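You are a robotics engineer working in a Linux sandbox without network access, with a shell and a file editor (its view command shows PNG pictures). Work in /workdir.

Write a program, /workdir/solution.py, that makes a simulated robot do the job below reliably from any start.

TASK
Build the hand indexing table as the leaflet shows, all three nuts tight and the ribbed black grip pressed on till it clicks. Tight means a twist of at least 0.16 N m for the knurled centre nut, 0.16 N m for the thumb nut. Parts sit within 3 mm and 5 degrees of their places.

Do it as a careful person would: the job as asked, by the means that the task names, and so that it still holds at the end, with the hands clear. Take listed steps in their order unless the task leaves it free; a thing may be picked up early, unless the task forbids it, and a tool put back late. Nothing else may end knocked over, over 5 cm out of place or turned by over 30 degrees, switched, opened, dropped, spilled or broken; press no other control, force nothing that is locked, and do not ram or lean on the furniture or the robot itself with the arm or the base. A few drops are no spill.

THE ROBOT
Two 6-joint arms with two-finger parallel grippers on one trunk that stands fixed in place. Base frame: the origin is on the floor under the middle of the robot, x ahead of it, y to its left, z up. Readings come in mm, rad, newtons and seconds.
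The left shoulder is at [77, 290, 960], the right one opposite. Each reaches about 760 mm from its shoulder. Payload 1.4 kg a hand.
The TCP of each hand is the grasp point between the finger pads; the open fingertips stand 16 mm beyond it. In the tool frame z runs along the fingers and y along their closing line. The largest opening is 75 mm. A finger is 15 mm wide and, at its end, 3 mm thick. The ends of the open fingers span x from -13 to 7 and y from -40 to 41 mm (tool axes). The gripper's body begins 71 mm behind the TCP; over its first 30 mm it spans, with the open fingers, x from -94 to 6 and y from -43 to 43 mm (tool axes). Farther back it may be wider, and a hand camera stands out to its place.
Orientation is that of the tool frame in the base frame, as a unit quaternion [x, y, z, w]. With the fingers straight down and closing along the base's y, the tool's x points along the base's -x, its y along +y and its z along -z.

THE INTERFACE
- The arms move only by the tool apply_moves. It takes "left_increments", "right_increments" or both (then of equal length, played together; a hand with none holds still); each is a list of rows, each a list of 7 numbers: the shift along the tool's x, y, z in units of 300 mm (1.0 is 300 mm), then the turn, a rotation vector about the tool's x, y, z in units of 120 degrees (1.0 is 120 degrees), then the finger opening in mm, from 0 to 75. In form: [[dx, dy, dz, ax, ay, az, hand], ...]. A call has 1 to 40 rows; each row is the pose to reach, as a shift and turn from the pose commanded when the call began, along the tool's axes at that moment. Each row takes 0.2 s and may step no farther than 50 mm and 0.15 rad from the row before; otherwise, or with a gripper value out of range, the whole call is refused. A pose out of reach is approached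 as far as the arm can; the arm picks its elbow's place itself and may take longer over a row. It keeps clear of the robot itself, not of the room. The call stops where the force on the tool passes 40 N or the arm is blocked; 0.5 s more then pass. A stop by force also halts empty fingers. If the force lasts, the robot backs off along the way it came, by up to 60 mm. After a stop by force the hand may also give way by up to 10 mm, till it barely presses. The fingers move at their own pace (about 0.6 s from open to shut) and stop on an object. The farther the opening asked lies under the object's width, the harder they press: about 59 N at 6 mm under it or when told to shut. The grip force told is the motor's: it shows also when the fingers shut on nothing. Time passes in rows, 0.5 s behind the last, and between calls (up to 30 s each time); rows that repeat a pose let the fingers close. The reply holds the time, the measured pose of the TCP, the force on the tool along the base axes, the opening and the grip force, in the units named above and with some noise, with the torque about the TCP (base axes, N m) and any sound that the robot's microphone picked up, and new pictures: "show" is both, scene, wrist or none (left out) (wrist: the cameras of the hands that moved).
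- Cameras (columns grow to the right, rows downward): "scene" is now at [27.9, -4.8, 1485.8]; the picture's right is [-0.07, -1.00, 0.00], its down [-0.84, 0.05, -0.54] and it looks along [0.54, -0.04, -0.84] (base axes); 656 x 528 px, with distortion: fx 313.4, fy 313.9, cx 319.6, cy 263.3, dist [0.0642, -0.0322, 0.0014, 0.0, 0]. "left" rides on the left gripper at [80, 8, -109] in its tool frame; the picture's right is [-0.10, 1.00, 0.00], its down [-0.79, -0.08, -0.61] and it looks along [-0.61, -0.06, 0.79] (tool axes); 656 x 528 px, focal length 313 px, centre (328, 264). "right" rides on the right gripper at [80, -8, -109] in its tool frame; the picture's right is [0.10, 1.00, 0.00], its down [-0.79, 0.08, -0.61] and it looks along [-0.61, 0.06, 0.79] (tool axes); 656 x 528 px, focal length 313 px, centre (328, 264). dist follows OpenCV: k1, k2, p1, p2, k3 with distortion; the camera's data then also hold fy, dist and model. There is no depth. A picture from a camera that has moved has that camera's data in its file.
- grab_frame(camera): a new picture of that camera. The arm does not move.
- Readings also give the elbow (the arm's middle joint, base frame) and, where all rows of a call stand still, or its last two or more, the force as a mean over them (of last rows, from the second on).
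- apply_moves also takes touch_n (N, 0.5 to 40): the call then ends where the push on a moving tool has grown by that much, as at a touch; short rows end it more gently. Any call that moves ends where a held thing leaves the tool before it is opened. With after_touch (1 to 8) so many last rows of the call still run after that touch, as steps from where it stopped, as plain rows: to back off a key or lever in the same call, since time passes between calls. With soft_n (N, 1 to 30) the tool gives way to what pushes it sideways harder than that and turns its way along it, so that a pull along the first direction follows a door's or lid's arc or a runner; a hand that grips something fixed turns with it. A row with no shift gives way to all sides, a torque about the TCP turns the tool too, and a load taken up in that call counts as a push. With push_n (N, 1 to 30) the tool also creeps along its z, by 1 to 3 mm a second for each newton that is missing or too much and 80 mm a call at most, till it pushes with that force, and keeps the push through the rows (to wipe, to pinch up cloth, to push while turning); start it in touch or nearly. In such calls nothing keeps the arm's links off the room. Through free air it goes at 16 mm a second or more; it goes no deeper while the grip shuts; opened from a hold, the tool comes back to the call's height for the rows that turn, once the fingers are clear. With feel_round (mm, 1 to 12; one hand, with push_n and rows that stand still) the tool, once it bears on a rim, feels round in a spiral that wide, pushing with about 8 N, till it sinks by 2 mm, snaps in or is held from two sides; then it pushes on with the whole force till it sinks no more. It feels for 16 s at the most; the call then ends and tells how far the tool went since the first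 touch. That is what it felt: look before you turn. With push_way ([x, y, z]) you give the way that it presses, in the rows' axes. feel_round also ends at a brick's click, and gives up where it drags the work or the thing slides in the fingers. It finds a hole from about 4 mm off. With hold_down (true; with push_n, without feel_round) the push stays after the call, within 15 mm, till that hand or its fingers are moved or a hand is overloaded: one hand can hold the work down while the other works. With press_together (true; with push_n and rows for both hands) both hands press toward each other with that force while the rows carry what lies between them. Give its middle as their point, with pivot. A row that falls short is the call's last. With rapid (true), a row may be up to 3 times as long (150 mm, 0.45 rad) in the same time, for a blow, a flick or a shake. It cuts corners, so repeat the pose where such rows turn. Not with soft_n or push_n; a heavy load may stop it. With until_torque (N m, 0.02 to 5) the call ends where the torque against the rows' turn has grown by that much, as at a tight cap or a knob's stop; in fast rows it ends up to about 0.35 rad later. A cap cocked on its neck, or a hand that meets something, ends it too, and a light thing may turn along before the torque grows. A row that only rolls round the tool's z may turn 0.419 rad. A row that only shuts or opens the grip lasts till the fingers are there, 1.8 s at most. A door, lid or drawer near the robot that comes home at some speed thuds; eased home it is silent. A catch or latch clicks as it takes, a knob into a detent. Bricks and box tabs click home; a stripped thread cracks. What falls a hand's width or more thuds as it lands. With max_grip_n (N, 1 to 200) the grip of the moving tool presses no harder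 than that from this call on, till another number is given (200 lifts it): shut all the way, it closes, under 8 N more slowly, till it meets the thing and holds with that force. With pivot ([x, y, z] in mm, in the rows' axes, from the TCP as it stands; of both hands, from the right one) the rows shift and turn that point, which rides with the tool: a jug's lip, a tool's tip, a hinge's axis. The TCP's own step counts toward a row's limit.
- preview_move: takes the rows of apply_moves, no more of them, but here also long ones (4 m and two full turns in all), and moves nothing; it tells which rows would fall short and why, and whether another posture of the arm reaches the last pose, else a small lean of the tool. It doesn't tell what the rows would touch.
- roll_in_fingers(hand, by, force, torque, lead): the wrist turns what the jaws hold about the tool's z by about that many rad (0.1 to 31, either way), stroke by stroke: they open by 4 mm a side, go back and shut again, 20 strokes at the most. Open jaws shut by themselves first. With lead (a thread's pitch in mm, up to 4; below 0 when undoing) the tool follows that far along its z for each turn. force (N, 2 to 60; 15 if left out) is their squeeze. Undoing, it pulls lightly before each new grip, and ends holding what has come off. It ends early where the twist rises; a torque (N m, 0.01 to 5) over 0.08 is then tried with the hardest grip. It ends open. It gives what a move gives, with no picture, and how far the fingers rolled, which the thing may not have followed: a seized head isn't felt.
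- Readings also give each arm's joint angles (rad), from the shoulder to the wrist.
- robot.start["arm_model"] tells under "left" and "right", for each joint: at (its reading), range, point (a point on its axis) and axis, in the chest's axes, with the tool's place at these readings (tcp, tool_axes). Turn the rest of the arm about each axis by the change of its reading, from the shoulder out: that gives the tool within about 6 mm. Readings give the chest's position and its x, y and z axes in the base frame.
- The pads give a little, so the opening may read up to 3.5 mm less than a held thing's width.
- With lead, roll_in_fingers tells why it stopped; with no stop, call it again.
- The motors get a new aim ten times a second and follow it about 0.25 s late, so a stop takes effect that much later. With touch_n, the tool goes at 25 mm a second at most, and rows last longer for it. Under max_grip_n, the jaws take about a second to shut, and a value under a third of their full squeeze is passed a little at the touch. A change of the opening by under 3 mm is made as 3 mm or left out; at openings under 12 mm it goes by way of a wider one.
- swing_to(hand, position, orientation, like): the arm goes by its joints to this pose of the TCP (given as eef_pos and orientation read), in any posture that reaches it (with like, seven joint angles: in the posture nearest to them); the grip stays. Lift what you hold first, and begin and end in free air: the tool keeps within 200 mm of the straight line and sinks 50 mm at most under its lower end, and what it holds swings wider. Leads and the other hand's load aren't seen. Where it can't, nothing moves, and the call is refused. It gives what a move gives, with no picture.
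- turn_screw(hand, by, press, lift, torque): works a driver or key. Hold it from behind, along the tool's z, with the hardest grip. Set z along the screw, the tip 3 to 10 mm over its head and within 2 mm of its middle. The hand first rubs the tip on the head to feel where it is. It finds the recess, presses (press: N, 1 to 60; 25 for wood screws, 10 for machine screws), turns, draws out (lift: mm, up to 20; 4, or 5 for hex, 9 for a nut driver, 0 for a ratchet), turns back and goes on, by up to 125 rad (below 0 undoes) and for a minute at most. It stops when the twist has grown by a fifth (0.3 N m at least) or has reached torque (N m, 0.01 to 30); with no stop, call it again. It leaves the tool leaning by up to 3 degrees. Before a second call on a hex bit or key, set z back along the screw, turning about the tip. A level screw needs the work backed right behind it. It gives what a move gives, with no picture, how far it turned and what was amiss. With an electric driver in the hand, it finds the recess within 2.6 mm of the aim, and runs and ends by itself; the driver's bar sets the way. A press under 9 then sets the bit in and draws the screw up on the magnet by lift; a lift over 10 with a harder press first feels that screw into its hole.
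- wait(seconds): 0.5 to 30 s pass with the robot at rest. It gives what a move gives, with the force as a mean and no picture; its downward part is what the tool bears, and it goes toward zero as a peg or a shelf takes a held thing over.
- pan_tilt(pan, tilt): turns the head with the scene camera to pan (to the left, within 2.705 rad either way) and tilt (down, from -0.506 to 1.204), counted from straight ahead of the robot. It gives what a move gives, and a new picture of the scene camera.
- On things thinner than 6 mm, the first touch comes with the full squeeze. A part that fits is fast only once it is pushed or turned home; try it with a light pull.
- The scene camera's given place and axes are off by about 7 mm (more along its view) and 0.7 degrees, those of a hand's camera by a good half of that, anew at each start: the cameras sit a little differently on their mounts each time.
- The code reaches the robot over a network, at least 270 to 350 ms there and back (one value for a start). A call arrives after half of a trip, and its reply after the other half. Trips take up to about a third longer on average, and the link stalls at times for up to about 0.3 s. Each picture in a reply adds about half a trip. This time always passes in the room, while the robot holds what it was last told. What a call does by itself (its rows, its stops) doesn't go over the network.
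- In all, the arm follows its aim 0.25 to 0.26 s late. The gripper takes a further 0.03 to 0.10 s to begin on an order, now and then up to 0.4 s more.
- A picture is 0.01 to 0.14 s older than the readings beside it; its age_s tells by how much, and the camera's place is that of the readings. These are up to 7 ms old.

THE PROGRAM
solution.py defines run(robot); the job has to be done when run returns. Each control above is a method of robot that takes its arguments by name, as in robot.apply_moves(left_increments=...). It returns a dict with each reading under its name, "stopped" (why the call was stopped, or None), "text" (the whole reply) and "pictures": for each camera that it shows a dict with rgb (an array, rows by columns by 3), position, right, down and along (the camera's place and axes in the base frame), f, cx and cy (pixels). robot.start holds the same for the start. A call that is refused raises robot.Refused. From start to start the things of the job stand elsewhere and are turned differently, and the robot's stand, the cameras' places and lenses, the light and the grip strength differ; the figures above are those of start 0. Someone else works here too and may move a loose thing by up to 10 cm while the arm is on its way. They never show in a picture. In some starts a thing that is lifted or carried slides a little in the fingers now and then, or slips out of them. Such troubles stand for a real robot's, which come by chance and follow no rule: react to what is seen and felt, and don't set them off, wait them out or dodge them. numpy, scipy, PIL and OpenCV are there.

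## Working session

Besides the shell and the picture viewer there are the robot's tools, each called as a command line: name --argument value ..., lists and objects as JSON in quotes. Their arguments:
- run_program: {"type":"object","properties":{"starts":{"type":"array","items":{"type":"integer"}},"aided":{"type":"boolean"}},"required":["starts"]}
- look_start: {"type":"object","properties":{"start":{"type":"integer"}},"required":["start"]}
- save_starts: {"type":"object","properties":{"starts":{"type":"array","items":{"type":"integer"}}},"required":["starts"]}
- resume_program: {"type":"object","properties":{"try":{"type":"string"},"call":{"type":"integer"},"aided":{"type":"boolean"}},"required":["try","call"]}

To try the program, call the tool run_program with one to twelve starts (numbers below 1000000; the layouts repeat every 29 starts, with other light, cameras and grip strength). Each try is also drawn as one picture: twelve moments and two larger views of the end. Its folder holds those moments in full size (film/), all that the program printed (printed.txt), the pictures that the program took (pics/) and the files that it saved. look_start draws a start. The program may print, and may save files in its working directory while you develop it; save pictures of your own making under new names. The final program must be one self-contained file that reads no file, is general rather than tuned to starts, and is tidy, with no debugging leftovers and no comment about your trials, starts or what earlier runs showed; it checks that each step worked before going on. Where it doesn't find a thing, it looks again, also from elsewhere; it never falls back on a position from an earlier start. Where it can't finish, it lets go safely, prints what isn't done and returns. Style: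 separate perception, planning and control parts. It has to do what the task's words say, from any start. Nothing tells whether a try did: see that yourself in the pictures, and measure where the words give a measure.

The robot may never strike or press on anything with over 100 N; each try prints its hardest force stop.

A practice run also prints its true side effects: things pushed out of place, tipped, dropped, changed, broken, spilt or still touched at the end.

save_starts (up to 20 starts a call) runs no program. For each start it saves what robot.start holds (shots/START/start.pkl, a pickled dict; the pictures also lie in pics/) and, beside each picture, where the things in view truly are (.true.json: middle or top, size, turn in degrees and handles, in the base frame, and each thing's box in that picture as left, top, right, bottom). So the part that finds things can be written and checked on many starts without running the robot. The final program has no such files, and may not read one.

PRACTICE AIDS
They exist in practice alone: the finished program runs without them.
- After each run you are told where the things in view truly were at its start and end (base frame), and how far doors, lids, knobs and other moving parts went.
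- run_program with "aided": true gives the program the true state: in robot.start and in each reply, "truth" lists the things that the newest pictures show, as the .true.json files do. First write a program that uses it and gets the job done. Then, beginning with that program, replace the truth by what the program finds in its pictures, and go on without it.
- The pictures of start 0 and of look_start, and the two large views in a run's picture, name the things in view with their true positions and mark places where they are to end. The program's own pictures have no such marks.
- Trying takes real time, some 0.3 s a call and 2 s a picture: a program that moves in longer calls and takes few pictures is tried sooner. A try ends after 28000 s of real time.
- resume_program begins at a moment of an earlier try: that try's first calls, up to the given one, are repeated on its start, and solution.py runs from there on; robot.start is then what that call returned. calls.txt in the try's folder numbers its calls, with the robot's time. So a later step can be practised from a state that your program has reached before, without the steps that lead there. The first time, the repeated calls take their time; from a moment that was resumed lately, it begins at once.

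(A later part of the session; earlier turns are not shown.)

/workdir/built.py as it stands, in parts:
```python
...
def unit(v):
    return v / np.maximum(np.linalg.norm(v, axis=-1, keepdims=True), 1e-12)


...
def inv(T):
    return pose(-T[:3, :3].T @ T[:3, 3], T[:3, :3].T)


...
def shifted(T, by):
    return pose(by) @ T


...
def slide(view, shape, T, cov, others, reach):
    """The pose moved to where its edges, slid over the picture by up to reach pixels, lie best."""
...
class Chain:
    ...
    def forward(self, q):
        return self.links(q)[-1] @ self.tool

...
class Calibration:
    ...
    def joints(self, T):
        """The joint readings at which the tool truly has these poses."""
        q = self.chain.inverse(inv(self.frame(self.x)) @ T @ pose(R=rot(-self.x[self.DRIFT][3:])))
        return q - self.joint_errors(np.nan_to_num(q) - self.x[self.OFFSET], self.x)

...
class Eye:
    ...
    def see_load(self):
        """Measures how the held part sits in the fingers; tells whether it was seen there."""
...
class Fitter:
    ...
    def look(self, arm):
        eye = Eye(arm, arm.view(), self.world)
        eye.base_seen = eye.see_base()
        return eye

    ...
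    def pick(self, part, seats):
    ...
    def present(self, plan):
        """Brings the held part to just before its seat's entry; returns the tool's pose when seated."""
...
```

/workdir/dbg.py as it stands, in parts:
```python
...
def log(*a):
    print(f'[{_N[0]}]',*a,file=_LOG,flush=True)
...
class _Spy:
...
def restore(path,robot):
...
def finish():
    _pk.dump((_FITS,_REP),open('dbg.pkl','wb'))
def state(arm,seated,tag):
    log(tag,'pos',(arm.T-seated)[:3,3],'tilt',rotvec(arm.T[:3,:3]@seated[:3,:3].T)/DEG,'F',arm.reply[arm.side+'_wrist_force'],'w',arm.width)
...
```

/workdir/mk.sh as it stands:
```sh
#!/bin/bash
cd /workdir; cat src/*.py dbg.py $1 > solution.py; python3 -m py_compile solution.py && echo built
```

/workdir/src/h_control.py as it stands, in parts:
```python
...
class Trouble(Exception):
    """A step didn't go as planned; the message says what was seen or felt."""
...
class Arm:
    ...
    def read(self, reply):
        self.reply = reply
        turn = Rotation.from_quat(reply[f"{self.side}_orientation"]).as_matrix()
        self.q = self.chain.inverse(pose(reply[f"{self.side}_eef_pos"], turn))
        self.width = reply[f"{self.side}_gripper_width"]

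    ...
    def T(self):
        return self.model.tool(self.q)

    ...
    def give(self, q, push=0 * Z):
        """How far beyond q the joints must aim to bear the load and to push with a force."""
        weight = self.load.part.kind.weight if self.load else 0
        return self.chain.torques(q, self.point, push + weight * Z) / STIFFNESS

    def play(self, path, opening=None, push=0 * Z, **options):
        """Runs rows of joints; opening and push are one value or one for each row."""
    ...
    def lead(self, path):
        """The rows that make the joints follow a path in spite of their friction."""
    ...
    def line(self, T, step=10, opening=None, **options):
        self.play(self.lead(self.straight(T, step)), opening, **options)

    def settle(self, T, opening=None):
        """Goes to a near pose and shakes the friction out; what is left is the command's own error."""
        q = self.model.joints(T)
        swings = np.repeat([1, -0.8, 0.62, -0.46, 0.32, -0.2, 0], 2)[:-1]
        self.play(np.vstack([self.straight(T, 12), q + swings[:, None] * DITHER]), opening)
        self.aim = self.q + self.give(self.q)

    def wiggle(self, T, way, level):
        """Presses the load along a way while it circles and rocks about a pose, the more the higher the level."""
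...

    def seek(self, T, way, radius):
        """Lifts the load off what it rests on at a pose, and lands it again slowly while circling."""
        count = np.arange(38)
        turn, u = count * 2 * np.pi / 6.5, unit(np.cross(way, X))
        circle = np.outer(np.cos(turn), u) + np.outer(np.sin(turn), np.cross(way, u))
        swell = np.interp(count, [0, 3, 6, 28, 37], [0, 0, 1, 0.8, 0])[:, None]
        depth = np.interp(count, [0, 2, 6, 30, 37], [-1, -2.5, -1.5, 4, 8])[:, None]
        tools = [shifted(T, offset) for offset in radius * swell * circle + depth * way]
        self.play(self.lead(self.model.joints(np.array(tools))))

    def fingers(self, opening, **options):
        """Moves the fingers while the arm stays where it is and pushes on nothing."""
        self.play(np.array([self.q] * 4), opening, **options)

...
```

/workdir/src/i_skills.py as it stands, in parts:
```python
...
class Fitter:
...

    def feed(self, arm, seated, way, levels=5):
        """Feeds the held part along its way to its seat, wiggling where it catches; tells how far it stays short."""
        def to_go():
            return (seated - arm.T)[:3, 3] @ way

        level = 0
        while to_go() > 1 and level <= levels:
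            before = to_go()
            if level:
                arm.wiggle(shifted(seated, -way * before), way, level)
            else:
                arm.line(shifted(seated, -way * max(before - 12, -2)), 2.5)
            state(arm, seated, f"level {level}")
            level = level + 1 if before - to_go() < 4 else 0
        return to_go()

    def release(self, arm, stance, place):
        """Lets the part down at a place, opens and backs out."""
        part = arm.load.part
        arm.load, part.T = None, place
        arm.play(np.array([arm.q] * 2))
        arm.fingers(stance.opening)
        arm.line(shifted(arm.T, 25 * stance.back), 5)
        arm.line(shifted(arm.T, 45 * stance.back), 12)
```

View /workdir/start0/pics/000_scene.png

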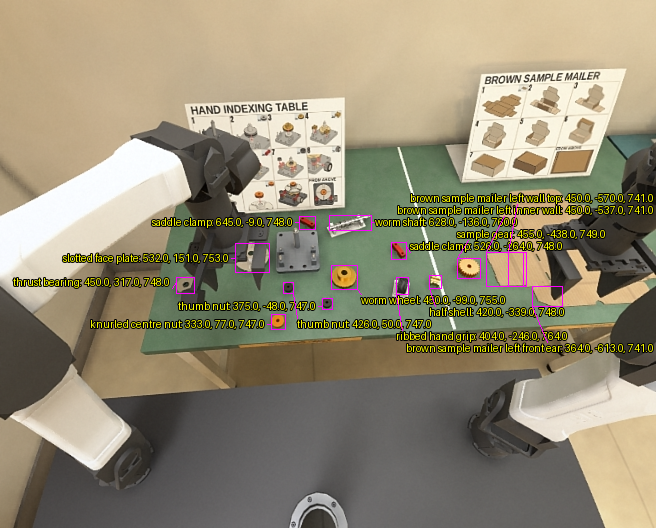

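```bash
cd /workdir; grep -l "feel_round" *.py runs/*/* 2>/dev/null | head; ls runs/017_start3 | head -30; cat runs/017_start3/log.txt | cut -c1-260 | head -70; cat mo.py crop.py util.py dev.py t6.py
```

```text
calls.txt
dbg.pkl
film
film.png
log.txt
o0092_base.jpg
o0092_part.jpg
o0094_base.jpg
o0094_part.jpg
o0101_base.jpg
o0101_load.jpg
o0103_base.jpg
o0103_load.jpg
o0107_base.jpg
o0107_load.jpg
o0116_base.jpg
o0116_load.jpg
o0122_base.jpg
o0122_load.jpg
o0131_base.jpg
o0131_load.jpg
o0140_base.jpg
o0140_load.jpg
o0149_base.jpg
o0149_load.jpg
o0155_base.jpg
o0155_load.jpg
o0164_base.jpg
o0164_load.jpg
pics
[92] see_base right base ok sup [0.53] n 1225 d [-0.6  -0.22 -4.37 -0.37  0.2   0.21] cam moved [-1.16 -0.25  1.48] 0.4s
[92] see_part right half shell ok sup [0.56 0.17 0.17 0.56 0.19 0.12] n 275 d [  0.41  -1.08  -0.84  -0.52   0.24 -10.52] cam moved [-0.15 -0.    0.65] 0.3s
[93]   settle r err [ 0.1 -0.4 -0.7] extra weight 0.37 w 42.9
[94] see_base right base ok sup [0.61] n 397 d [ 2.6  -0.69 -0.32  0.06 -0.05 -0.09] cam moved [-1.87  0.44  0.66] 0.1s
[94] see_part right half shell ok sup [0.59 0.19 0.21 0.59] n 236 d [ 2.23 -0.72  1.25 -0.03  0.13 11.11] cam moved [ 0.2   0.17 -0.44] 0.3s
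[101] see_base right base ok sup [0.53] n 1316 d [-0.9   0.68 -0.01 -0.02  0.    0.09] cam moved [ 0.79 -0.52  0.  ] 0.2s
[101] see_load right half shell ok sup [0.47 0.48] n 194 d [-0.56  0.1  -2.22  0.28 -0.13 -0.11] cam moved [0. 0. 0.] 0.1s
[102]   settle r err [-0.5 -0.  -0.2] extra weight 0.19 w 22.0
[103] see_base right base ok sup [0.53] n 1157 d [ 0.61 -0.53  0.02 -0.03 -0.04 -0.05] cam moved [-0.47  0.36  0.02] 0.2s
[103] see_load right half shell ok sup [0.52 0.52] n 188 d [-1.19 -0.1  -0.99 -0.72  0.69  0.26] cam moved [0. 0. 0.] 0.1s
[103] presented pos [-0.63  0.1  19.04] tilt [ 0.19 -0.3   0.12] F [-0.5, 0.1, -0.8] w 22.0
[104]   settle r err [-0.1  0.   0.7] extra weight -0.34 w 22.0
[107] see_base right base ok sup [0.51] n 1132 d [ 0.94 -0.71  0.21  0.02 -0.01 -0.09] cam moved [-0.82  0.56 -0.17] 0.2s
[107] see_load right half shell ok sup [0.55 0.55] n 110 d [ 0.36 -0.3   0.31 -0.82 -0.19  0.42] cam moved [0. 0. 0.] 0.1s
[107] OFF (0, 0) [-0.6  0.5 12.4] [ 0.7 -0.5  0.5] held [0.3 0.2 0.2]
[109]   settle r err [-0.4  0.6 -3.3] extra weight 0.93 w 22.0
[116] see_base right base ok sup [0.53] n 1124 d [ 1.02 -0.36  0.29  0.02 -0.02 -0.1 ] cam moved [-0.87  0.23 -0.22] 0.2s
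[116] see_load right half shell ok sup [0.52 0.52] n 179 d [-0.26 -0.16 -0.26  0.03  0.17 -0.16] cam moved [0. 0. 0.] 0.1s
[116] OFF (1.5, 0) [ 2.5  1.3 16. ] [ 3.1  1.  12.8] [ 3.2  1.1 12.6] [ 3.9  0.3 13. ] [ 2.5  0.3 12.4] held [-2.8 -0.6 12.9]
[118]   settle r err [ 1.7 -1.7  3.4] extra weight -1.14 w 22.0
[122] see_base right base ok sup [0.5] n 1124 d [-1.13  0.48 -0.23  0.01  0.04  0.06] cam moved [ 0.96 -0.34  0.16] 0.2s
[122] see_load right half shell ok sup [0.55 0.56] n 115 d [ 0.03 -0.14  0.1  -0.75  0.14  0.94] cam moved [0. 0. 0.] 0.1s
[122] OFF (-1.5, 0) [-1.8  0.1 15.2] [-2.5  2.3 12.5] [-1.   0.1  0.1] held [ 0.2 -0.1  1.6]
[124]   settle r err [-0.5  1.5 -1.8] extra weight 0.18 w 22.0
[131] see_base right base ok sup [0.52] n 1125 d [ 0.27  0.01  0.33  0.04 -0.01  0.  ] cam moved [-0.25  0.05 -0.25] 0.3s
[131] see_load right half shell ok sup [0.56 0.56] n 136 d [ 0.25 -0.09  0.24 -0.09 -0.02  0.02] cam moved [0. 0. 0.] 0.1s
[131] OFF (0, 1.5) [-1.2  0.8 13.2] [ 0.7  3.5 15.8] [-0.4  0.6 13.5] [ 0.7  3.8 15.9] [-1.   1.6 13.2] held [ 0.5 -0.2  5.8]
[133]   settle r err [-0.7  1.  -1.6] extra weight 0.19 w 22.0
[140] see_base right base ok sup [0.53] n 1113 d [ 0.95 -0.85 -0.56 -0.05 -0.01 -0.08] cam moved [-0.78  0.62  0.45] 0.2s
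[140] see_load right half shell ok sup [0.52 0.52] n 177 d [-0.02  0.09 -0.09  0.18 -0.16 -0.17] cam moved [0. 0. 0.] 0.1s
[140] OFF (0, -1.5) [-0.1 -2.  16.6] [ 2.5 -1.8 15.3] [ 2.  -0.5 12.5] [ 1.5 -0.3 12.6] [ 2.5  0.3 12.7] held [-2.1 -0.2 13.1]
[142]   settle r err [-0.9  0.9  2.2] extra weight -0.39 w 22.0
[149] see_base right base ok sup [0.52] n 1114 d [ 0.78 -0.38 -0.16 -0.03 -0.03 -0.08] cam moved [-0.62  0.19  0.16] 0.3s
[149] see_load right half shell ok sup [0.52 0.52] n 180 d [-0.28  0.06 -0.21  0.54  0.18 -0.32] cam moved [0. 0. 0.] 0.1s
[149] OFF (2.5, 1) [ 3.4  0.3 13.1] [ 3.5  0.6 12.8] [ 3.6  0.2 12.8] [ 3.9  0.4 12.9] [ 3.7  0.7 12.9] held [-4.1 -0.4 13. ]
[151]   settle r err [ 1.4 -2.7  0.7] extra weight -0.08 w 22.0
[155] see_base right base ok sup [0.5] n 1118 d [-0.51  0.25  0.18 -0.   -0.04  0.04] cam moved [ 0.51 -0.18 -0.09] 0.3s
[155] see_load right half shell ok sup [0.55 0.55] n 129 d [ 0.35  0.08  0.36 -0.47 -0.04  0.28] cam moved [0. 0. 0.] 0.1s
[155] OFF (-2, -2) [-1.7 -1.8 15.9] [-0.6 -0.2 12.7] [-1.1  0.4  1.9] held [0.5 0.3 1.9]
[157]   settle r err [-0.1  2.4  0.2] extra weight -0.47 w 22.0
[164] see_base right base ok sup [0.54] n 1114 d [ 0.29 -0.29 -0.07 -0.01  0.   -0.02] cam moved [-0.26  0.23  0.05] 0.3s
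[164] see_load right half shell ok sup [0.52 0.52] n 178 d [-0.08 -0.09 -0.12  0.19 -0.05 -0.14] cam moved [0. 0. 0.] 0.1s
[164] OFF (1.5, -1.5) [ 2.7 -0.5 13.4] [ 2.8 -0.1 13. ] [ 2.7  0.2 12.6] [ 4.3 -0.6 13.1] [ 2.7  0.7 12.9] held [-3.1  0.1 13.1]
import sys,glob,cv2,numpy as np
from util import montage
d=sys.argv[1] if '/' in sys.argv[1] else sorted(glob.glob(f'runs/{int(sys.argv[1]):03d}_*'))[0]
lo,hi=(int(sys.argv[2]),int(sys.argv[3])) if len(sys.argv)>3 else (0,9999)
pat=sys.argv[4] if len(sys.argv)>4 else ''
fs=[f for f in sorted(glob.glob(d+'/o[0-9]*.jpg')) if lo<=int(f.split('/')[-1][1:5])<=hi and any(p in f.split('/')[-1] for p in pat.split(','))]
n=len(fs);cols=min(n,3 if n<=6 else 4 if n<=12 else 5);sz=420 if n<=6 else 350 if n<=12 else 290
montage([cv2.imread(f) for f in fs[:25]],cols,'m.png',(sz,sz));print(n)
import sys,cv2,numpy as np
from util import montage
# crop.py out-size  file:u:v:r ...
ims=[]
for a in sys.argv[2:]:
    f,u,v,r=a.split(':');u,v,r=int(u),int(v),int(r);im=cv2.imread(f)
    ims.append(cv2.resize(cv2.getRectSubPix((255*(im/255)**.75).astype(np.uint8),(2*r,2*r),(u,v)),(int(sys.argv[1]),)*2,interpolation=cv2.INTER_CUBIC))
montage(ims,min(len(ims),3),'m.png')
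import numpy as np, cv2, json, pickle, glob
def loadpic(path):
    d=json.load(open(path.replace('.png','.json')))
    d={k:(np.array(v) if isinstance(v,list) else v) for k,v in d.items()}
    d['rgb']=cv2.imread(path)[:,:,::-1].copy()
    return d
def ray(p,u,v):
    K=np.array([[p['f'],0,p['cx']],[0,p.get('fy',p['f']),p['cy']],[0,0,1]])
    x=cv2.undistortPoints(np.array([[[u,v]]],float),K,np.array(p.get('dist',np.zeros(5)),float))[0,0]
    return p['right']*x[0]+p['down']*x[1]+p['along']
def onplane(p,u,v,z):
    r=ray(p,u,v);return p['position']+r*(z-p['position'][2])/r[2]
def truth(i):
    T={}
    for c in ['scene','left','right']:
        for t in json.load(open(f'/workdir/shots/{i}/pics/000_{c}.true.json'))['things']:
            T[(t['name'],tuple(t['centre']))]=t
    return list(T.values())
def montage(ims,cols,path,size=None):
    if size: ims=[cv2.resize(i,size,interpolation=cv2.INTER_CUBIC if size[0]>i.shape[1] else cv2.INTER_AREA) for i in ims]
    ims=list(ims)
    while len(ims)%cols: ims.append(np.zeros_like(ims[0]))
    cv2.imwrite(path,np.vstack([np.hstack(ims[k:k+cols]) for k in range(0,len(ims),cols)]))
import glob,sys,pickle,json,time,types
def build(skip=()):
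    return ''.join(open(f).read() for f in sorted(glob.glob('/workdir/src/*.py')) if not any(k in f for k in skip))
exec(compile(build(),'/workdir/built.py','exec'))
open('/workdir/built.py','w').write(build())
from util import truth,montage
np.set_printoptions(suppress=True,precision=2,linewidth=170)
NAMES={'thrust bearing':'thrust bearing','worm wheel':'worm wheel','slotted face plate':'face plate','worm shaft':'worm shaft','half shell':'half shell','saddle clamp':'saddle clamp','thumb nut':'thumb nut','knurled centre nut':'centre nut','ribbed hand grip':'hand grip'}
def true_pose(t):
    n=NAMES[t['name']];y=t['yaw']*DEG+(np.pi/2 if n in('hand grip','half shell','saddle clamp') else 0)
    T=flat(*t['centre'][:2],t['centre'][2] if n in('worm shaft','hand grip') else 740,y)
    return T@pose([0,10,0]) if n=='worm shaft' else T
def scene_pic(i):
    return pickle.load(open(f'/workdir/runs/006_start{i}/park.pkl' if i<12 else f'/workdir/shots/{i}/start.pkl','rb'))['pictures']['scene']
from dev import *
LAY=pickle.load(open('layouts.pkl','rb'))
KIND={k.name:k for k in STEPS}
def layout(i):
    d=pickle.load(open(f'shots/{i}/start.pkl','rb'));TR=truth(i)
    arms={s:types.SimpleNamespace(side=s,model=Calibration(Chain(d['arm_model'][s],pose(d['chest position'])),np.eye(4))) for s in('left','right')}
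    g=[t for t in TR if t['name']=='sample gear'];l=[t for t in TR if 'table leaflet' in t['name']]
    B=flat(g[0]['centre'][0]+96,g[0]['centre'][1]+464,740) if g else LAY[i][0]
    L=flat(*l[0]['centre'][:2],740,(l[0]['yaw']+90)*DEG)@pose([-96.5,0,0]) if l else LAY[i][1] if i<13 else B@pose([170,0,0])
    items=[[KIND[NAMES[t['name']]],true_pose(t)] for t in TR if t['name'] in NAMES]
    extra=[(k.holder[0],T) for k,T in items if k.holder]
    return arms,B,L,items,extra
if __name__=='__main__':
  for i in map(int,sys.argv[1:]) if sys.argv[1:] else range(29):
    arms,B,L,items,extra=layout(i);t0=time.time();out=f'{i} {B[:2,3].round()} n{len(items)}'
    for kind in STEPS:
        for it,seat in zip(sorted([x for x in items if x[0] is kind],key=lambda x:-x[1][1,3]),kind.seats):
            bodies=[(BASE,B),(LEAFLET,L)]+extra+[(k.shape,T) for k,T in items if T is not it[1]]
            best=None
            for a in arms.values():
                p=Planner(a,bodies).transfer(kind,it[1],B@seat@kind.alike,-kind.way*(kind.entry+5),best.cost if best else np.inf)
                best=p or best
            lean=lambda T:int(round(np.arccos(min(1,-T[2,2]))/DEG))
            out+=f' |{kind.name[-5:]} '+(f'{best.arm.side[0]}{lean(best.pick.T)}/{lean(best.place.T)}' if best else f'NONE{it[1][:2,3].round()}')
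            it[1]=B@seat
    print(out,'%.0fs'%(time.time()-t0),flush=True)
```

```bash
cd /workdir; cat runs/016_start3/log.txt | cut -c1-230; nproc; python3 -c "import mujoco" ; ls shots | head -50
```

```text
[92] see_base right base ok sup [0.54] n 1205 d [-0.24 -0.14 -4.25 -0.38  0.21  0.22] cam moved [-1.53 -0.33  1.3 ] 0.5s
[92] see_part right half shell ok sup [0.25 0.16 0.52 0.22 0.16 0.24] n 269 d [-1.46 -2.31  1.21  0.48 -0.12 11.77] cam moved [ 0.15  0.18 -0.14] 0.4s
[93]   settle r err [-0.7 -0.5 -1. ] extra weight 0.62 w 42.9
[94] see_base right base ok sup [0.6] n 390 d [ 2.61 -0.54 -0.7   0.08 -0.05 -0.09] cam moved [-1.9   0.33  1.02] 0.1s
[94] see_part right half shell ok sup [0.51 0.21 0.2  0.51 0.19 0.17] n 236 d [-1.77 -1.23  2.21 -0.09  0.13 -0.94] cam moved [ 0.27  0.27 -0.88] 0.5s
[99] == half shell right lean 9.999999999999975 w 22.0
[101] see_base right base ok sup [0.53] n 1308 d [-0.6   0.95  0.01  0.02 -0.04  0.11] cam moved [ 0.61 -0.66  0.1 ] 0.3s
[101] see_load right half shell ok sup [0.43 0.43] n 194 d [ 0.29 -0.1   0.66 -0.08  0.55 -0.01] cam moved [0. 0. 0.] 0.1s
[102]   settle r err [1.3 0.8 2.1] extra weight 0.07 w 22.0
[103] see_base right base ok sup [0.53] n 1166 d [ 0.88 -0.55  0.5   0.05 -0.02 -0.04] cam moved [-0.78  0.54 -0.38] 0.2s
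[103] see_load right half shell ok sup [0.51 0.53] n 174 d [ 0.25 -0.24 -0.15 -0.57 -0.3  -0.76] cam moved [0. 0. 0.] 0.1s
[104]   settle r err [-0.7 -1.5  0.7] extra weight -0.70 w 22.0
[104] presented pos [-0.7  -1.48 18.01] tilt [ 0.23 -0.18 -0.05] F [2.7, 3.8, -0.5] w 22.0
[105] level 0 pos [-0.46  0.28  9.91] tilt [-0.01  0.04  0.04] F [0.4, -0.8, 2.1] w 22.0
[106] level 0 pos [-0.44  0.18  9.42] tilt [-0.12  0.16  0.04] F [0.6, -0.5, 5.2] w 22.0
[107] level 1 pos [ 0.11 -0.88  0.82] tilt [-0.58  0.16 -0.  ] F [-0.2, -1.0, -0.2] w 22.0
[108] pressed pos [ 0.06 -0.38 -2.98] tilt [-0.59 -0.07  0.11] F [1.2, 2.0, 2.7] w 22.0
[109] see_base right base ok sup [0.51] n 1161 d [ 0.38 -0.6  -0.19 -0.08  0.02 -0.06] cam moved [-0.34  0.37  0.09] 0.2s
[109] see_load right half shell ok sup [0.59 0.57] n 133 d [-0.43 -0.14  0.38  0.23  0.25  0.28] cam moved [0. 0. 0.] 0.1s
[109] held at [-44.31 -44.43  21.25]
[114] see_base right base ok sup [0.54] n 1378 d [-1.06  1.42  0.11  0.05 -0.04  0.1 ] cam moved [ 1.   -1.04  0.  ] 0.2s
[114] see_seated right half shell ok sup [0.5] n 168 d [-1.15  0.24 -0.87  0.3   0.37  0.87] cam moved [0. 0. 0.] 0.1s
[114] seen [-1.15  0.24 -0.87  0.3   0.37  0.87]
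[114] snapshot half shell
[117] see_part left half shell ok sup [0.57 0.19 0.57 0.27 0.11 0.23] n 271 d [0.61 0.15 1.71 0.13 0.13 5.27] cam moved [-0.07  0.   -0.51] 0.5s
[118]   settle l err [ 2.  -3.4  4.8] extra weight -2.03 w 42.9
[119] see_part left half shell ok sup [0.52 0.23 0.19 0.52 0.11 0.29] n 222 d [1.3  0.15 0.63 0.13 0.1  0.44] cam moved [-0.06 -0.04 -0.2 ] 0.5s
[123] == half shell left lean 9.999999999999975 w 22.0
[125] see_base left base ok sup [0.56] n 1163 d [ 0.54  0.88 -0.45 -0.01 -0.05  0.05] cam moved [-0.37 -0.77  0.49] 0.2s
[125] see_load left half shell ok sup [0.42 0.43] n 192 d [-0.76  0.3  -0.16  0.62 -1.6  -1.2 ] cam moved [0. 0. 0.] 0.1s
[126]   settle l err [ 0.7  0.6 -3. ] extra weight 1.89 w 22.0
[127] see_base left base ok sup [0.52] n 1062 d [ 0.1   0.25 -0.25  0.05 -0.06  0.01] cam moved [ 0.02 -0.14  0.28] 0.2s
[127] see_load left half shell ok sup [0.54 0.54] n 183 d [-0.12  0.06  0.    0.13  0.38  0.01] cam moved [0. 0. 0.] 0.1s
[127] presented pos [ 0.9   0.67 14.49] tilt [-0.32 -0.22 -0.07] F [0.6, -0.8, 0.2] w 22.0
[128] level 0 pos [ 0.21 -0.38 11.53] tilt [-0.35 -0.14  0.23] F [-0.8, 0.3, 7.0] w 22.0
[129] level 1 pos [-0.2  -0.02 11.86] tilt [-0.02  0.21  0.29] F [-0.6, -0.3, 1.4] w 22.0
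[130] level 2 pos [-0.3   0.2  11.98] tilt [-0.1   0.2   0.04] F [0.9, -0.2, 0.5] w 22.0
[131] level 3 pos [-0.5   0.3  11.88] tilt [-0.1   0.2   0.04] F [-0.1, -0.2, 2.2] w 22.0
[132] level 4 pos [-0.54  0.04 11.71] tilt [ 0.1  -0.13  0.18] F [-1.2, -0.6, 3.7] w 22.0
[133] level 5 pos [ 0.92  0.34 12.01] tilt [-0.    0.42  0.18] F [0.4, -1.2, 2.5] w 22.0
[134] pressed pos [ 0.8  -0.19 11.79] tilt [ 0.02  0.42 -0.05] F [0.3, -0.5, 1.1] w 22.0
[135] see_base left base ok sup [0.55] n 1012 d [-0.19  0.16 -0.1   0.04 -0.01  0.01] cam moved [ 0.2  -0.06  0.08] 0.2s
[135] see_load left half shell ok sup [0.53 0.53] n 171 d [-0.04  0.07 -0.1   0.38 -0.22 -0.21] cam moved [0. 0. 0.] 0.1s
[135] held at [-42.47  43.75  35.19]
[140] see_base left base ok sup [0.56] n 1370 d [-0.38 -1.13  0.09 -0.02 -0.03 -0.15] cam moved [ 0.34  0.72 -0.01] 0.2s
[140] see_seated left half shell ok sup [0.34] n 164 d [ 0.74 -0.01 -2.63  1.04 -5.51 -0.16] cam moved [0. 0. 0.] 0.0s
[140] seen [ 0.74 -0.01 -2.63  1.04 -5.51 -0.16]
[140] snapshot half shell
[142] see_base left base NO sup [0.66] n 20 d [-0.02 -0.77 -0.06 -0.05 -0.02  0.01] cam moved [0. 0. 0.] 0.0s
[142] see_part left worm shaft+ ok sup [0.47 0.26] n 601 d [ 1.23 -1.84  0.24 -0.14 -0.32  0.44] cam moved [-0.02  0.1  -0.01] 0.3s
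[143]   settle l err [-1.4  0.8 -0.8] extra weight 0.16 w 28.9
[144] see_part left worm shaft+ ok sup [0.47 0.47] n 561 d [ 2.06  1.8  -0.34 -0.22 -0.17  0.29] cam moved [-0.03 -0.09  0.24] 0.3s
[148] == worm shaft left lean 17.963860129831385 w 11.0
[150] see_base left base ok sup [0.48] n 700 d [-0.5  -0.78 -0.68  0.16  0.04 -0.08] cam moved [0.35 0.99 0.49] 0.1s
[150] see_load left worm shaft ok sup [0.33 0.35] n 276 d [-1.14  0.79  2.07  0.79  0.23  0.46] cam moved [0. 0. 0.] 0.1s
[151]   settle l err [-1.   1.6 -0.7] extra weight 0.44 w 11.0
[152] see_base left base ok sup [0.48] n 655 d [ 1.09  1.31  0.03  0.07 -0.04  0.13] cam moved [-0.92 -1.06 -0.04] 0.1s
[152] see_load left worm shaft ok sup [0.38 0.39] n 277 d [-0.01  0.05 -0.   -0.1   0.28 -0.13] cam moved [0. 0. 0.] 0.1s
[153]   settle l err [-1.8  0.4 -0.6] extra weight 0.50 w 11.0
[153] presented pos [-1.75  0.39 11.37] tilt [-0.08  0.3  -0.21] F [0.6, 0.0, -1.9] w 11.0
[154] level 0 pos [-0.92  1.45  4.2 ] tilt [0.27 0.09 0.7 ] F [-0.5, 0.2, 0.2] w 11.0
[155] level 0 pos [0.8  1.22 1.29] tilt [ 0.43 -0.25  0.67] F [-1.4, -0.3, 0.7] w 11.0
[156] level 1 pos [ 0.27 -0.17 -0.04] tilt [0.03 0.34 0.14] F [-1.6, 0.2, 0.3] w 11.0
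[157] pressed pos [-0.15 -0.28 -0.11] tilt [-0.05  0.26  0.13] F [-0.4, -1.0, 2.5] w 11.0
[158] see_base left base ok sup [0.49] n 653 d [-1.02 -1.06 -0.73  0.    0.04 -0.07] cam moved [0.89 0.94 0.61] 0.1s
[158] see_load left worm shaft ok sup [0.37 0.38] n 258 d [-2.92  0.31  1.34  0.87 -0.38  2.48] cam moved [0. 0. 0.] 0.1s
[158] held at [-45.6    0.71  38.54]
[163] see_base left base ok sup [0.48] n 762 d [-0.33 -0.56  0.38  0.03 -0.01 -0.07] cam moved [ 0.3   0.55 -0.33] 0.1s
[163] see_seated left worm shaft ok sup [0.39] n 259 d [-0.88 -0.1  -2.04 -2.45 -0.69  1.71] cam moved [0. 0. 0.] 0.1s
[163] seen [-0.88 -0.1  -2.04 -2.45 -0.69  1.71]
[163] snapshot worm shaft
[165] see_base left base ok sup [0.57] n 682 d [ 0.42  1.66 -0.08  0.02 -0.01  0.22] cam moved [-0.27 -1.18  0.09] 0.1s
[165] see_part left saddle clamp ok sup [0.66 0.66] n 216 d [-0.34 -0.13 -2.8  -0.54  0.03  2.2 ] cam moved [0.08 0.11 0.27] 0.3s
[166]   settle l err [ 4.9 -2.3  1.7] extra weight -0.24 w 67.6
[167] see_base left base ok sup [0.57] n 559 d [-0.09 -0.15 -0.02 -0.05  0.01 -0.07] cam moved [ 0.04 -0.05  0.02] 0.1s
[167] see_part left saddle clamp ok sup [0.65 0.65] n 216 d [-0.22 -0.1  -2.22 -0.62 -0.02  0.06] cam moved [0.02 0.07 0.19] 0.2s
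[172] == saddle clamp left lean 0.0 w 47.1
[174] see_base left base ok sup [0.42] n 1010 d [-0.43 -1.26  0.18 -0.06 -0.07 -0.08] cam moved [ 0.57  1.   -0.1 ] 0.2s
[174] see_load left saddle clamp ok sup [0.48 0.48] n 196 d [-0.12  1.1  -2.22 -1.46 -0.28  0.24] cam moved [0. 0. 0.] 0.1s
[175]   settle l err [ 0.7 -0.3  0.4] extra weight -0.17 w 47.1
[176] see_base left base ok sup [0.45] n 945 d [ 0.29  0.72 -0.15 -0.01  0.01  0.1 ] cam moved [-0.26 -0.67  0.12] 0.2s
[176] see_load left saddle clamp ok sup [0.49 0.51] n 197 d [ 0.16  0.56  0.08  1.58 -0.53  0.31] cam moved [0. 0. 0.] 0.1s
[177]   settle l err [ 0.1  0.2 -0.4] extra weight 0.26 w 47.1
[177] presented pos [ 0.07  0.24 25.12] tilt [-0.04 -0.03  0.14] F [-0.9, 0.1, 0.4] w 47.1
[178] level 0 pos [-1.14  0.46 19.89] tilt [ 0.21  0.21 -0.09] F [-1.6, 0.5, 3.8] w 47.1
[179] level 0 pos [-0.6   1.18 19.84] tilt [ 0.12  0.12 -0.02] F [0.7, -1.4, 7.2] w 47.1
[180] level 1 pos [-0.67 -0.23 19.54] tilt [-0.11  0.52 -0.11] F [-1.7, 1.5, 1.9] w 47.1
[181] level 2 pos [ 0.63 -0.74 10.77] tilt [-0.35  0.12 -0.12] F [-0.4, 0.5, 0.1] w 47.1
[182] level 0 pos [ 0.26 -1.16 -1.3 ] tilt [-0.12 -0.1  -0.11] F [-0.6, 1.0, 0.7] w 47.1
[183] pressed pos [ 0.81 -1.04 -2.  ] tilt [-0.36 -0.18  0.04] F [0.9, -0.9, 2.1] w 47.1
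[184] see_base left base ok sup [0.47] n 830 d [ 0.05 -0.08 -0.24 -0.06  0.04  0.03] cam moved [-0.11 -0.03  0.22] 0.2s
[184] see_load left saddle clamp ok sup [0.62 0.62] n 149 d [ 0.06  0.71  0.59  1.06 -0.3   0.21] cam moved [0. 0. 0.] 0.1s
[184] held at [-43.51 -44.26  35.67]
[189] see_base left base ok sup [0.44] n 938 d [ 0.    0.86  0.49  0.07 -0.03  0.03] cam moved [ 0.1  -0.57 -0.43] 0.2s
[189] see_seated left saddle clamp ok sup [0.62] n 141 d [ 0.29 -0.96 -3.25 -0.32 -0.22 -0.45] cam moved [0. 0. 0.] 0.0s
[189] seen [ 0.29 -0.96 -3.25 -0.32 -0.22 -0.45]
[189] snapshot saddle clamp
[191] see_base left base ok sup [0.44] n 1021 d [-0.24  0.38 -0.96 -0.06  0.04  0.04] cam moved [ 0.16 -0.4   0.74] 0.2s
[191] see_part left saddle clamp ok sup [0.61 0.62] n 239 d [ 1.28 -1.07 -1.44 -0.04  0.13  2.85] cam moved [-0.01 -0.02  0.13] 0.3s
[192]   settle l err [-1.   0.2  0.1] extra weight -1.11 w 68.0
[193] see_base left base ok sup [0.51] n 379 d [-0.34 -0.95 -0.8  -0.07 -0.1  -0.01] cam moved [0.48 0.71 0.92] 0.2s
[193] see_part left saddle clamp ok sup [0.62 0.61] n 214 d [ 0.14 -0.34 -1.96 -0.58  0.03 -0.33] cam moved [ 0.11 -0.09  0.38] 0.2s
[197] == saddle clamp left lean 0.0 w 47.1
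[199] see_base left base ok sup [0.52] n 970 d [ 1.09  1.63  0.47 -0.02 -0.04  0.11] cam moved [-0.99 -1.56 -0.41] 0.2s
[199] see_load left saddle clamp ok sup [0.54 0.55] n 196 d [-0.15  0.02 -1.66 -4.33  0.99 -0.89] cam moved [0. 0. 0.] 0.1s
[200]   settle l err [1.5 1.  1.6] extra weight -0.58 w 47.1
[201] see_base left base ok sup [0.53] n 933 d [-0.2  -0.27 -0.13 -0.   -0.02 -0.04] cam moved [0.24 0.23 0.12] 0.2s
[201] see_load left saddle clamp ok sup [0.6 0.6] n 196 d [-0.02  0.09  0.1   0.05  0.36 -0.17] cam moved [0. 0. 0.] 0.1s
[202]   settle l err [-1.8 -0.6 -1.9] extra weight 0.60 w 47.1
[202] presented pos [-1.77 -0.57 23.56] tilt [ 0.14  0.16 -0.27] F [0.9, -0.2, -0.1] w 47.1
[203] level 0 pos [-0.28  0.51 10.76] tilt [-0.25  0.09  0.2 ] F [1.2, 0.0, 0.1] w 47.1
[204] level 0 pos [-0.27  0.34  5.59] tilt [-0.25 -0.08  0.04] F [-0.1, 1.0, 5.9] w 47.1
[205] level 0 pos [-0.58 -0.94  5.54] tilt [-0.18  0.01 -0.12] F [-3.3, 1.6, 6.1] w 47.1
[206] level 1 pos [-0.06  0.12  5.65] tilt [-0.17  0.01  0.05] F [-1.0, 0.0, 2.4] w 47.1
[207] level 2 pos [-0.03  0.11  5.81] tilt [-0.09  0.41  0.04] F [0.0, -0.4, 1.8] w 47.1
[208] level 3 pos [0.06 0.3  5.71] tilt [-0.01  0.32 -0.11] F [-0.6, 0.5, 4.1] w 47.1
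[209] level 4 pos [-0.07  0.1   5.57] tilt [-0.1  -0.06  0.21] F [-0.7, 0.4, 5.4] w 47.1
[210] level 5 pos [-0.05  1.13  5.62] tilt [-0.01  0.    0.05] F [-0.8, 0.8, 5.2] w 47.1
[211] pressed pos [-0.57 -0.43  5.8 ] tilt [-0.1   0.08 -0.11] F [-1.5, 0.2, 0.5] w 47.1
[212] see_base left base ok sup [0.54] n 838 d [-0.27  0.07 -0.32  0.15  0.   -0.09] cam moved [0.29 0.19 0.32] 0.2s
[212] see_load left saddle clamp ok sup [0.56 0.56] n 196 d [ 0.02 -0.08 -0.14 -0.01  0.09 -0.04] cam moved [0. 0. 0.] 0.1s
[212] held at [-43.18  44.71  42.74]
[217] see_base left base ok sup [0.53] n 950 d [ 0.72  0.43  0.5  -0.06  0.03  0.05] cam moved [-0.77 -0.58 -0.45] 0.2s
[217] see_seated left saddle clamp ok sup [0.62] n 200 d [-0.24 -1.03  3.8   1.48  2.17 -0.16] cam moved [0. 0. 0.] 0.0s
[217] seen [-0.24 -1.03  3.8   1.48  2.17 -0.16]
[217] snapshot saddle clamp
2
0
1
10
11
12
13
14
15
16
17
18
19
2
20
21
22
23
24
25
26
27
28
3
4
5
6
7
8
9
```

```bash
cd /workdir; cat > x5.py <<'EOF'
def run(robot):
    robot=_Spy(robot)
    try:
        F,=restore('/workdir/runs/015_start3/snap89.pkl',robot);W=F.world
        part=W.parts[2];kind=part.kind
        plan=F.pick(part,kind.seats);arm=plan.arm
        seated=F.present(plan);state(arm,seated,'presented')
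        for off,pn,fr in [((1.5,0),5,4),((0,1.5),5,4),((2.5,1),3,8),((-2,-2),8,8),((1.5,-1.5),8,12)]:
            S=shifted(seated,[*off,0]);arm.settle(shifted(S,20*Z));arm.line(shifted(S,14*Z),2);state(arm,seated,f'OFF {off}')
            t=arm.reply['time'];q0=arm.q
            way=(arm.chain.forward(arm.aim)[:3,:3].T@-Z).tolist()
            rep=robot.apply_moves(right_increments=[[0,0,0,0,0,0,0]]*3,push_n=pn,feel_round=fr,push_way=(arm.T[:3,:3].T@-Z).tolist())
            arm.read(rep);arm.aim=arm.q+arm.give(arm.q);state(arm,seated,'felt %.1fs'%(rep['time']-t));log(rep['text'][:200].replace('\n','|'))
            F.look(arm).see_load();log('held',(inv(W.base)@arm.T@arm.load.T)[:3,3].round(1))
            seated=plan.goal@inv(arm.load.T)
            arm.line(shifted(arm.T,24*Z),4);state(arm,seated,'up')
            arm.settle(shifted(seated,26*Z))
    except Exception:
        import traceback;print(traceback.format_exc()[-300:])
    finish()
EOF
./mk.sh x5.py
```

```text
built
```

resume_program --try "015_start3" --call 89

```text
start 3: the program ran to its end; ended at 388 s after 44 calls; force stops 0; side effects: wt shell1 is still touched; picture: runs/018_start3/film.png
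truly, at the start (base frame, mm): thrust bearing middle [381.0, 408.0, 748.0], turned 166.0 degrees; worm wheel middle [290.0, 348.0, 755.0], turned 17.0 degrees; slotted face plate middle [515.0, 369.0, 753.0], turned -77.0 degrees; worm shaft middle [577.0, 8.0, 760.0], turned 0.0 degrees; half shell middle [251.0, -103.0, 748.0], turned 118.0 degrees; saddle clamp middle [351.0, 245.0, 748.0], turned 74.0 degrees; half shell middle [378.0, -204.0, 748.0], turned 101.0 degrees; saddle clamp middle [285.0, 135.0, 748.0], turned -34.0 degrees; thumb nut middle [546.0, -95.0, 747.0], turned 89.0 degrees; thumb nut middle [256.0, 56.0, 747.0], turned 81.0 degrees; knurled centre nut middle [439.0, 40.0, 747.0], turned 153.0 degrees; ribbed hand grip middle [469.0, -88.0, 764.0], turned -53.0 degrees; knob holder middle [470.0, -88.0, 744.0], turned -53.0 degrees; sample gear middle [355.0, -338.0, 749.0], turned -90.0 degrees; worm holder middle [577.0, 18.0, 751.0], turned -93.0 degrees
truly, at the end (base frame, mm): thrust bearing middle [455.0, 123.0, 762.0], turned -44.0 degrees; worm wheel middle [455.0, 123.0, 786.0], turned -16.0 degrees; slotted face plate middle [515.0, 369.0, 753.0], turned -77.0 degrees; worm shaft middle [577.0, 8.0, 760.0], turned 0.0 degrees; half shell middle [251.0, -103.0, 748.0], turned 118.0 degrees; saddle clamp middle [351.0, 245.0, 748.0], turned 74.0 degrees; half shell middle [407.0, 79.0, 782.0], turned 90.0 degrees; saddle clamp middle [285.0, 135.0, 748.0], turned -34.0 degrees; thumb nut middle [546.0, -95.0, 747.0], turned 89.0 degrees; thumb nut middle [256.0, 56.0, 747.0], turned 81.0 degrees; knurled centre nut middle [439.0, 40.0, 747.0], turned 153.0 degrees; ribbed hand grip middle [469.0, -88.0, 764.0], turned -53.0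 degrees; knob holder middle [470.0, -88.0, 744.0], turned -53.0 degrees; worm holder middle [577.0, 18.0, 751.0], turned -93.0 degrees; hand table leaflet middle [735.0, 97.0, 873.0], turned -93.0 degrees; sample gear middle [355.0, -338.0, 749.0], turned -90.0 degrees
truly, parts that move: brown sample mailer left front ear turns from 90 (shut) to 0 (open) degrees: -0 at the start, -0 to -0 on the way, -0 at the end; brown sample mailer left inner wall turns from 90 (shut) to 0 (open) degrees: 0 at the start, 0 to 0 on the way, 0 at the end; brown sample mailer left wall top turns from 90 (shut) to 0 (open) degrees: 0 at the start, 0 to 0 on the way, 0 at the end; brown sample mailer left outer wall turns from 90 (shut) to 0 (open) degrees: -0 at the start, -0 to -0 on the way, -0 at the end
```

```bash
cd /workdir; cat runs/018_start3/log.txt | grep -v see_ | cut -c1-330
```

```text
[93]   settle r err [-1.  -0.5 -1. ] extra weight 0.23 w 42.9
[102]   settle r err [ 0.4  0.2 -1.5] extra weight 0.71 w 22.0
[103] presented pos [ 0.66  0.44 20.12] tilt [ 0.05 -0.42  0.01] F [-2.6, -2.8, -1.6] w 22.0
[104]   settle r err [-0.5 -2.3 -1.4] extra weight -0.40 w 22.0
[105] OFF (1.5, 0) pos [ 2.75  1.49 19.01] tilt [ 0.34 -0.59 -0.01] F [0.0, 0.5, -0.2] w 22.0
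[106] apply_moves {'the right tool went since the first touch': [0.6, 0.0, -0.2]}
[106] felt 18.1s pos [ 2.58  1.12 14.17] tilt [ 0.16 -1.52 -0.59] F [0.9, 0.4, 4.9] w 22.0
[106] time: 263.5|left_eef_pos: [277.5, 427.0, 999.1]|left_orientation: [0.019, 0.999, 0.001, -0.043]|left_wrist_force: [0.1, 0.2, 0.3]|left_mean force: [0.25, 0.01, 0.04]|left_wrist_torque: [0.01, 0.01, -0
[107] held [-39.5 -43.5  33.4]
[108] up pos [ 2.45 -0.91 19.78] tilt [-0.65 -0.57 -0.2 ] F [-0.7, -0.6, -0.1] w 22.0
[109]   settle r err [ -3.3   0.3 -12.8] extra weight 1.21 w 22.0
[110]   settle r err [ 1.1  0.9 -3.4] extra weight 0.21 w 22.0
[111] OFF (0, 1.5) pos [ 0.63  2.37 17.15] tilt [ 0.36 -0.23 -0.  ] F [1.3, 1.8, 2.0] w 22.0
[112] apply_moves {'the right tool went since the first touch': [0.7, -0.3, 0.4]}
[112] felt 17.6s pos [ 1.5   0.83 15.91] tilt [ 1.98 -1.14 -0.33] F [-4.0, -1.6, 4.3] w 22.0
[112] time: 292.7|left_eef_pos: [277.3, 427.0, 999.2]|left_orientation: [0.019, 0.999, 0.001, -0.043]|left_wrist_force: [-1.0, 0.9, -1.1]|left_mean force: [0.17, 0.1, 0.0]|left_wrist_torque: [0.0, 0.01, -0.
[113] held [-42.7 -41.   37.2]
[114] up pos [-3.03 -2.86 22.87] tilt [-0.09 -0.09 -0.43] F [-0.5, -0.4, -0.7] w 22.0
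[115]   settle r err [ 0.3 -0.9 -8.9] extra weight 2.47 w 22.0
[116]   settle r err [ 0.1 -1.  -6.4] extra weight 0.64 w 22.0
[117] OFF (2.5, 1) pos [ 1.67  1.67 14.18] tilt [-0.21 -0.2  -0.32] F [2.4, 1.3, 1.5] w 22.0
[118] apply_moves {'stopped': 'stopped in row 3 (right hand): it sank and bears again, or is held from two sides; the commanded pose is now the measured one', 'the right tool went since the first touch': [-2.5, 0.0, -12.5], 'stopped in row 3 (right hand)': 'it sank and bears again, or is held from two sides; the commanded pose i
[118] felt 18.7s pos [-0.7   1.32  1.03] tilt [ 1.41 -2.96 -0.65] F [-0.8, 0.2, 0.5] w 22.0
[118] time: 322.8|left_eef_pos: [277.2, 427.2, 999.3]|left_orientation: [0.019, 0.999, 0.001, -0.043]|left_wrist_force: [0.2, 0.3, 0.3]|left_mean force: [0.15, 0.05, 0.04]|left_wrist_torque: [0.03, 0.05, 0.
[119] held [-43.2 -43.9  21.6]
[120] up pos [-0.51 -1.34 21.49] tilt [ 1.69 -2.59  0.01] F [0.6, -0.1, 0.0] w 22.0
[121]   settle r err [-2.9 -1.8 -3.9] extra weight 0.67 w 22.0
[122]   settle r err [0.8 0.9 1.4] extra weight -0.87 w 22.0
[123] OFF (-2, -2) pos [-2.16 -2.51 16.44] tilt [-0.1   0.05 -0.15] F [1.6, 0.6, 2.6] w 22.0
[124] apply_moves {'the right tool went since the first touch': [-1.3, 2.9, -3.0]}
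[124] felt 17.6s pos [-5.11  0.79 11.66] tilt [ 0.87 -2.17 -0.86] F [-0.8, -1.5, 6.7] w 22.0
[124] time: 352.6|left_eef_pos: [277.2, 427.2, 999.3]|left_orientation: [0.019, 0.999, 0.0, -0.043]|left_wrist_force: [1.1, 0.3, -0.1]|left_mean force: [-0.08, -0.04, -0.03]|left_wrist_torque: [0.0, -0.02, 
[125] held [-46.4 -43.8  34.2]
[126] up pos [-4.04 -0.76 16.79] tilt [ 0.37 -1.04 -1.  ] F [0.2, -1.6, -0.8] w 22.0
[127]   settle r err [ -3.4   0.2 -12.5] extra weight 1.67 w 22.0
[128]   settle r err [-1.8  0.8 -5.9] extra weight 0.44 w 22.0
[129] OFF (1.5, -1.5) pos [ 1.18 -1.68 14.13] tilt [-0.06  0.61 -0.13] F [-0.1, -0.2, 1.7] w 22.0
[130] apply_moves {'the right tool went since the first touch': [-0.4, 0.0, 0.2]}
[130] felt 17.4s pos [-2.74  0.89 13.09] tilt [-0.32 -1.6   0.09] F [-0.3, -2.8, 7.4] w 22.0
[130] time: 381.1|left_eef_pos: [277.2, 427.2, 999.3]|left_orientation: [0.019, 0.999, 0.0, -0.043]|left_wrist_force: [0.0, -0.4, -0.3]|left_mean force: [-0.03, 0.01, -0.05]|left_wrist_torque: [0.0, -0.01, 
[131] held [-45.8 -43.8  34.2]
[132] up pos [-3.9   0.84 17.88] tilt [-0.66 -0.51 -0.23] F [-2.0, -2.5, 0.2] w 22.0
[133]   settle r err [ -3.6   1.  -11.7] extra weight 2.37 w 22.0
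```

```bash
cd /workdir; python3 - <<'EOF'
import re
p='src/h_control.py';s=open(p).read()
a=s.index('    def seek(');b=s.index('    def fingers(')
s=s[:a]+'''    def slide(self, T, push):
        """Draws the load to a pose while it pushes with a force."""
        path = np.linspace(self.q, self.model.joints(T), 4)[[0, 1, 2, 3, 3]]
        self.play(self.lead(path), push=push)

'''+s[b:]
open(p,'w').write(s)
p='src/i_skills.py';s=open(p).read()
a=s.index('    def feed(');b=s.index('    def release(')
s=s[:a]+'''    def sight(self, arm, goal):
        """Looks at the held part; returns the tool's pose that brings it to goal."""
        if not self.look(arm).see_load():
            raise Trouble(f"the {arm.load.part.kind.name} isn't seen in the fingers")
        return goal @ inv(arm.load.T)

    def feed(self, arm, goal, way):
        """Feeds the held part along a way to goal. Where it bears on a rim it is slid towards the middle, where it
        jams it is wiggled."""
        def offset():
            whole = (goal - arm.T @ arm.load.T)[:3, 3]
            return whole @ way, whole - way * (whole @ way)

        seated, force, stuck = goal @ inv(arm.load.T), 0.5, 0
        for _ in range(45):
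            before, aside = offset()
            if not stuck:
                step = min(14, before + 5)
                arm.line(shifted(seated, way * (step - before)), 2.5)
                free = before - offset()[0] > step - 5
            elif stuck % 5 == 0 or (stuck % 2 and np.linalg.norm(aside) < 0.6):
                arm.wiggle(shifted(seated, -way * before), way, min(1 + stuck // 4, 4))
                free = before - offset()[0] > 2.5
            else:
                arm.slide(shifted(seated, 0.8 * unit(aside) - way * before), 2 * way + force * unit(aside))
                free = before - offset()[0] > 2.5
            if not free or offset()[0] < 1.5:
                seated = self.sight(arm, goal)
                if stuck and not free:
                    force = np.clip(force + np.clip(0.15 * (offset()[1] @ unit(aside) + 0.8), -0.4, 0.35), 0.2, 3)
            log('   feed', stuck, 'depth %.1f' % offset()[0], 'aside', offset()[1].round(1), 'f %.2f' % force, 'F', arm.reply[arm.side + '_wrist_force'])
            if offset()[0] < 1.5:
                return
            stuck = 0 if free else stuck + 1
            if stuck > 16:
                break
        raise Trouble(f"the {arm.load.part.kind.name} stays {offset()[0]:.0f} mm short of its seat")

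'''+s[b:]
open(p,'w').write(s)
EOF
cat > x5.py <<'EOF'
def run(robot):
    robot=_Spy(robot)
    try:
        F,=restore('/workdir/runs/015_start3/snap89.pkl',robot);W=F.world
        part=W.parts[2];kind=part.kind
        plan=F.pick(part,kind.seats);arm=plan.arm
        seated=F.present(plan);state(arm,seated,'presented')
        for off in [(1.5,0),(0,1.5),(2.5,1),(-2,-2),(1.5,-1.5),(-2.5,0),(0,-2.5)]:
            S=shifted(seated,[*off,0]);arm.settle(shifted(S,20*Z));arm.line(shifted(S,8*Z),2);state(arm,seated,f'OFF {off}')
            t=arm.reply['time']
            try: F.feed(arm,plan.goal,-Z)
            except Trouble as e: log(e)
            log('took %.0f'%(arm.reply['time']-t))
            seated=plan.goal@inv(arm.load.T)
            arm.line(shifted(seated,24*Z),4);state(arm,seated,'up')
    except Exception:
        import traceback;print(traceback.format_exc()[-300:])
    finish()
EOF
./mk.sh x5.py
```

```text
built
```

resume_program --try "015_start3" --call 89

```text
start 3: the program ran to its end; ended at 372 s after 74 calls; force stops 0; side effects: wt shell1 is still touched; picture: runs/019_start3/film.png
truly, at the start (base frame, mm): thrust bearing middle [381.0, 408.0, 748.0], turned 166.0 degrees; worm wheel middle [290.0, 348.0, 755.0], turned 17.0 degrees; slotted face plate middle [515.0, 369.0, 753.0], turned -77.0 degrees; worm shaft middle [577.0, 8.0, 760.0], turned 0.0 degrees; half shell middle [251.0, -103.0, 748.0], turned 118.0 degrees; saddle clamp middle [351.0, 245.0, 748.0], turned 74.0 degrees; half shell middle [378.0, -204.0, 748.0], turned 101.0 degrees; saddle clamp middle [285.0, 135.0, 748.0], turned -34.0 degrees; thumb nut middle [546.0, -95.0, 747.0], turned 89.0 degrees; thumb nut middle [256.0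, 56.0, 747.0], turned 81.0 degrees; knurled centre nut middle [439.0, 40.0, 747.0], turned 153.0 degrees; ribbed hand grip middle [469.0, -88.0, 764.0], turned -53.0 degrees; knob holder middle [470.0, -88.0, 744.0], turned -53.0 degrees; sample gear middle [355.0, -338.0, 749.0], turned -90.0 degrees; worm holder middle [577.0, 18.0, 751.0], turned -93.0 degrees
truly, at the end (base frame, mm): thrust bearing middle [455.0, 123.0, 762.0], turned -44.0 degrees; worm wheel middle [455.0, 123.0, 786.0], turned -16.0 degrees; slotted face plate middle [515.0, 369.0, 753.0], turned -77.0 degrees; worm shaft middle [577.0, 8.0, 760.0], turned 0.0 degrees; half shell middle [251.0, -103.0, 748.0], turned 118.0 degrees; saddle clamp middle [351.0, 245.0, 748.0], turned 74.0 degrees; half shell middle [413.0, 80.0, 791.0], turned 90.0 degrees; saddle clamp middle [285.0, 135.0, 748.0], turned -34.0 degrees; thumb nut middle [546.0, -95.0, 747.0], turned 89.0 degrees; thumb nut middle [256.0, 56.0, 747.0], turned 81.0 degrees; knurled centre nut middle [439.0, 40.0, 747.0], turned 153.0 degrees; ribbed hand grip middle [469.0, -88.0, 764.0], turned -53.0 degrees; worm holder middle [577.0, 18.0, 751.0], turned -93.0 degrees; knob holder middle [470.0, -88.0, 744.0], turned -53.0 degrees; hand table leaflet middle [735.0, 97.0, 873.0], turned -93.0 degrees; sample gear middle [355.0, -338.0, 749.0], turned -90.0 degrees
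truly, parts that move: brown sample mailer left front ear turns from 90 (shut) to 0 (open) degrees: -0 at the start, -0 to -0 on the way, -0 at the end; brown sample mailer left inner wall turns from 90 (shut) to 0 (open) degrees: 0 at the start, 0 to 0 on the way, 0 at the end; brown sample mailer left wall top turns from 90 (shut) to 0 (open) degrees: 0 at the start, 0 to 0 on the way, 0 at the end; brown sample mailer left outer wall turns from 90 (shut) to 0 (open) degrees: -0 at the start, -0 to -0 on the way, -0 at the end
```

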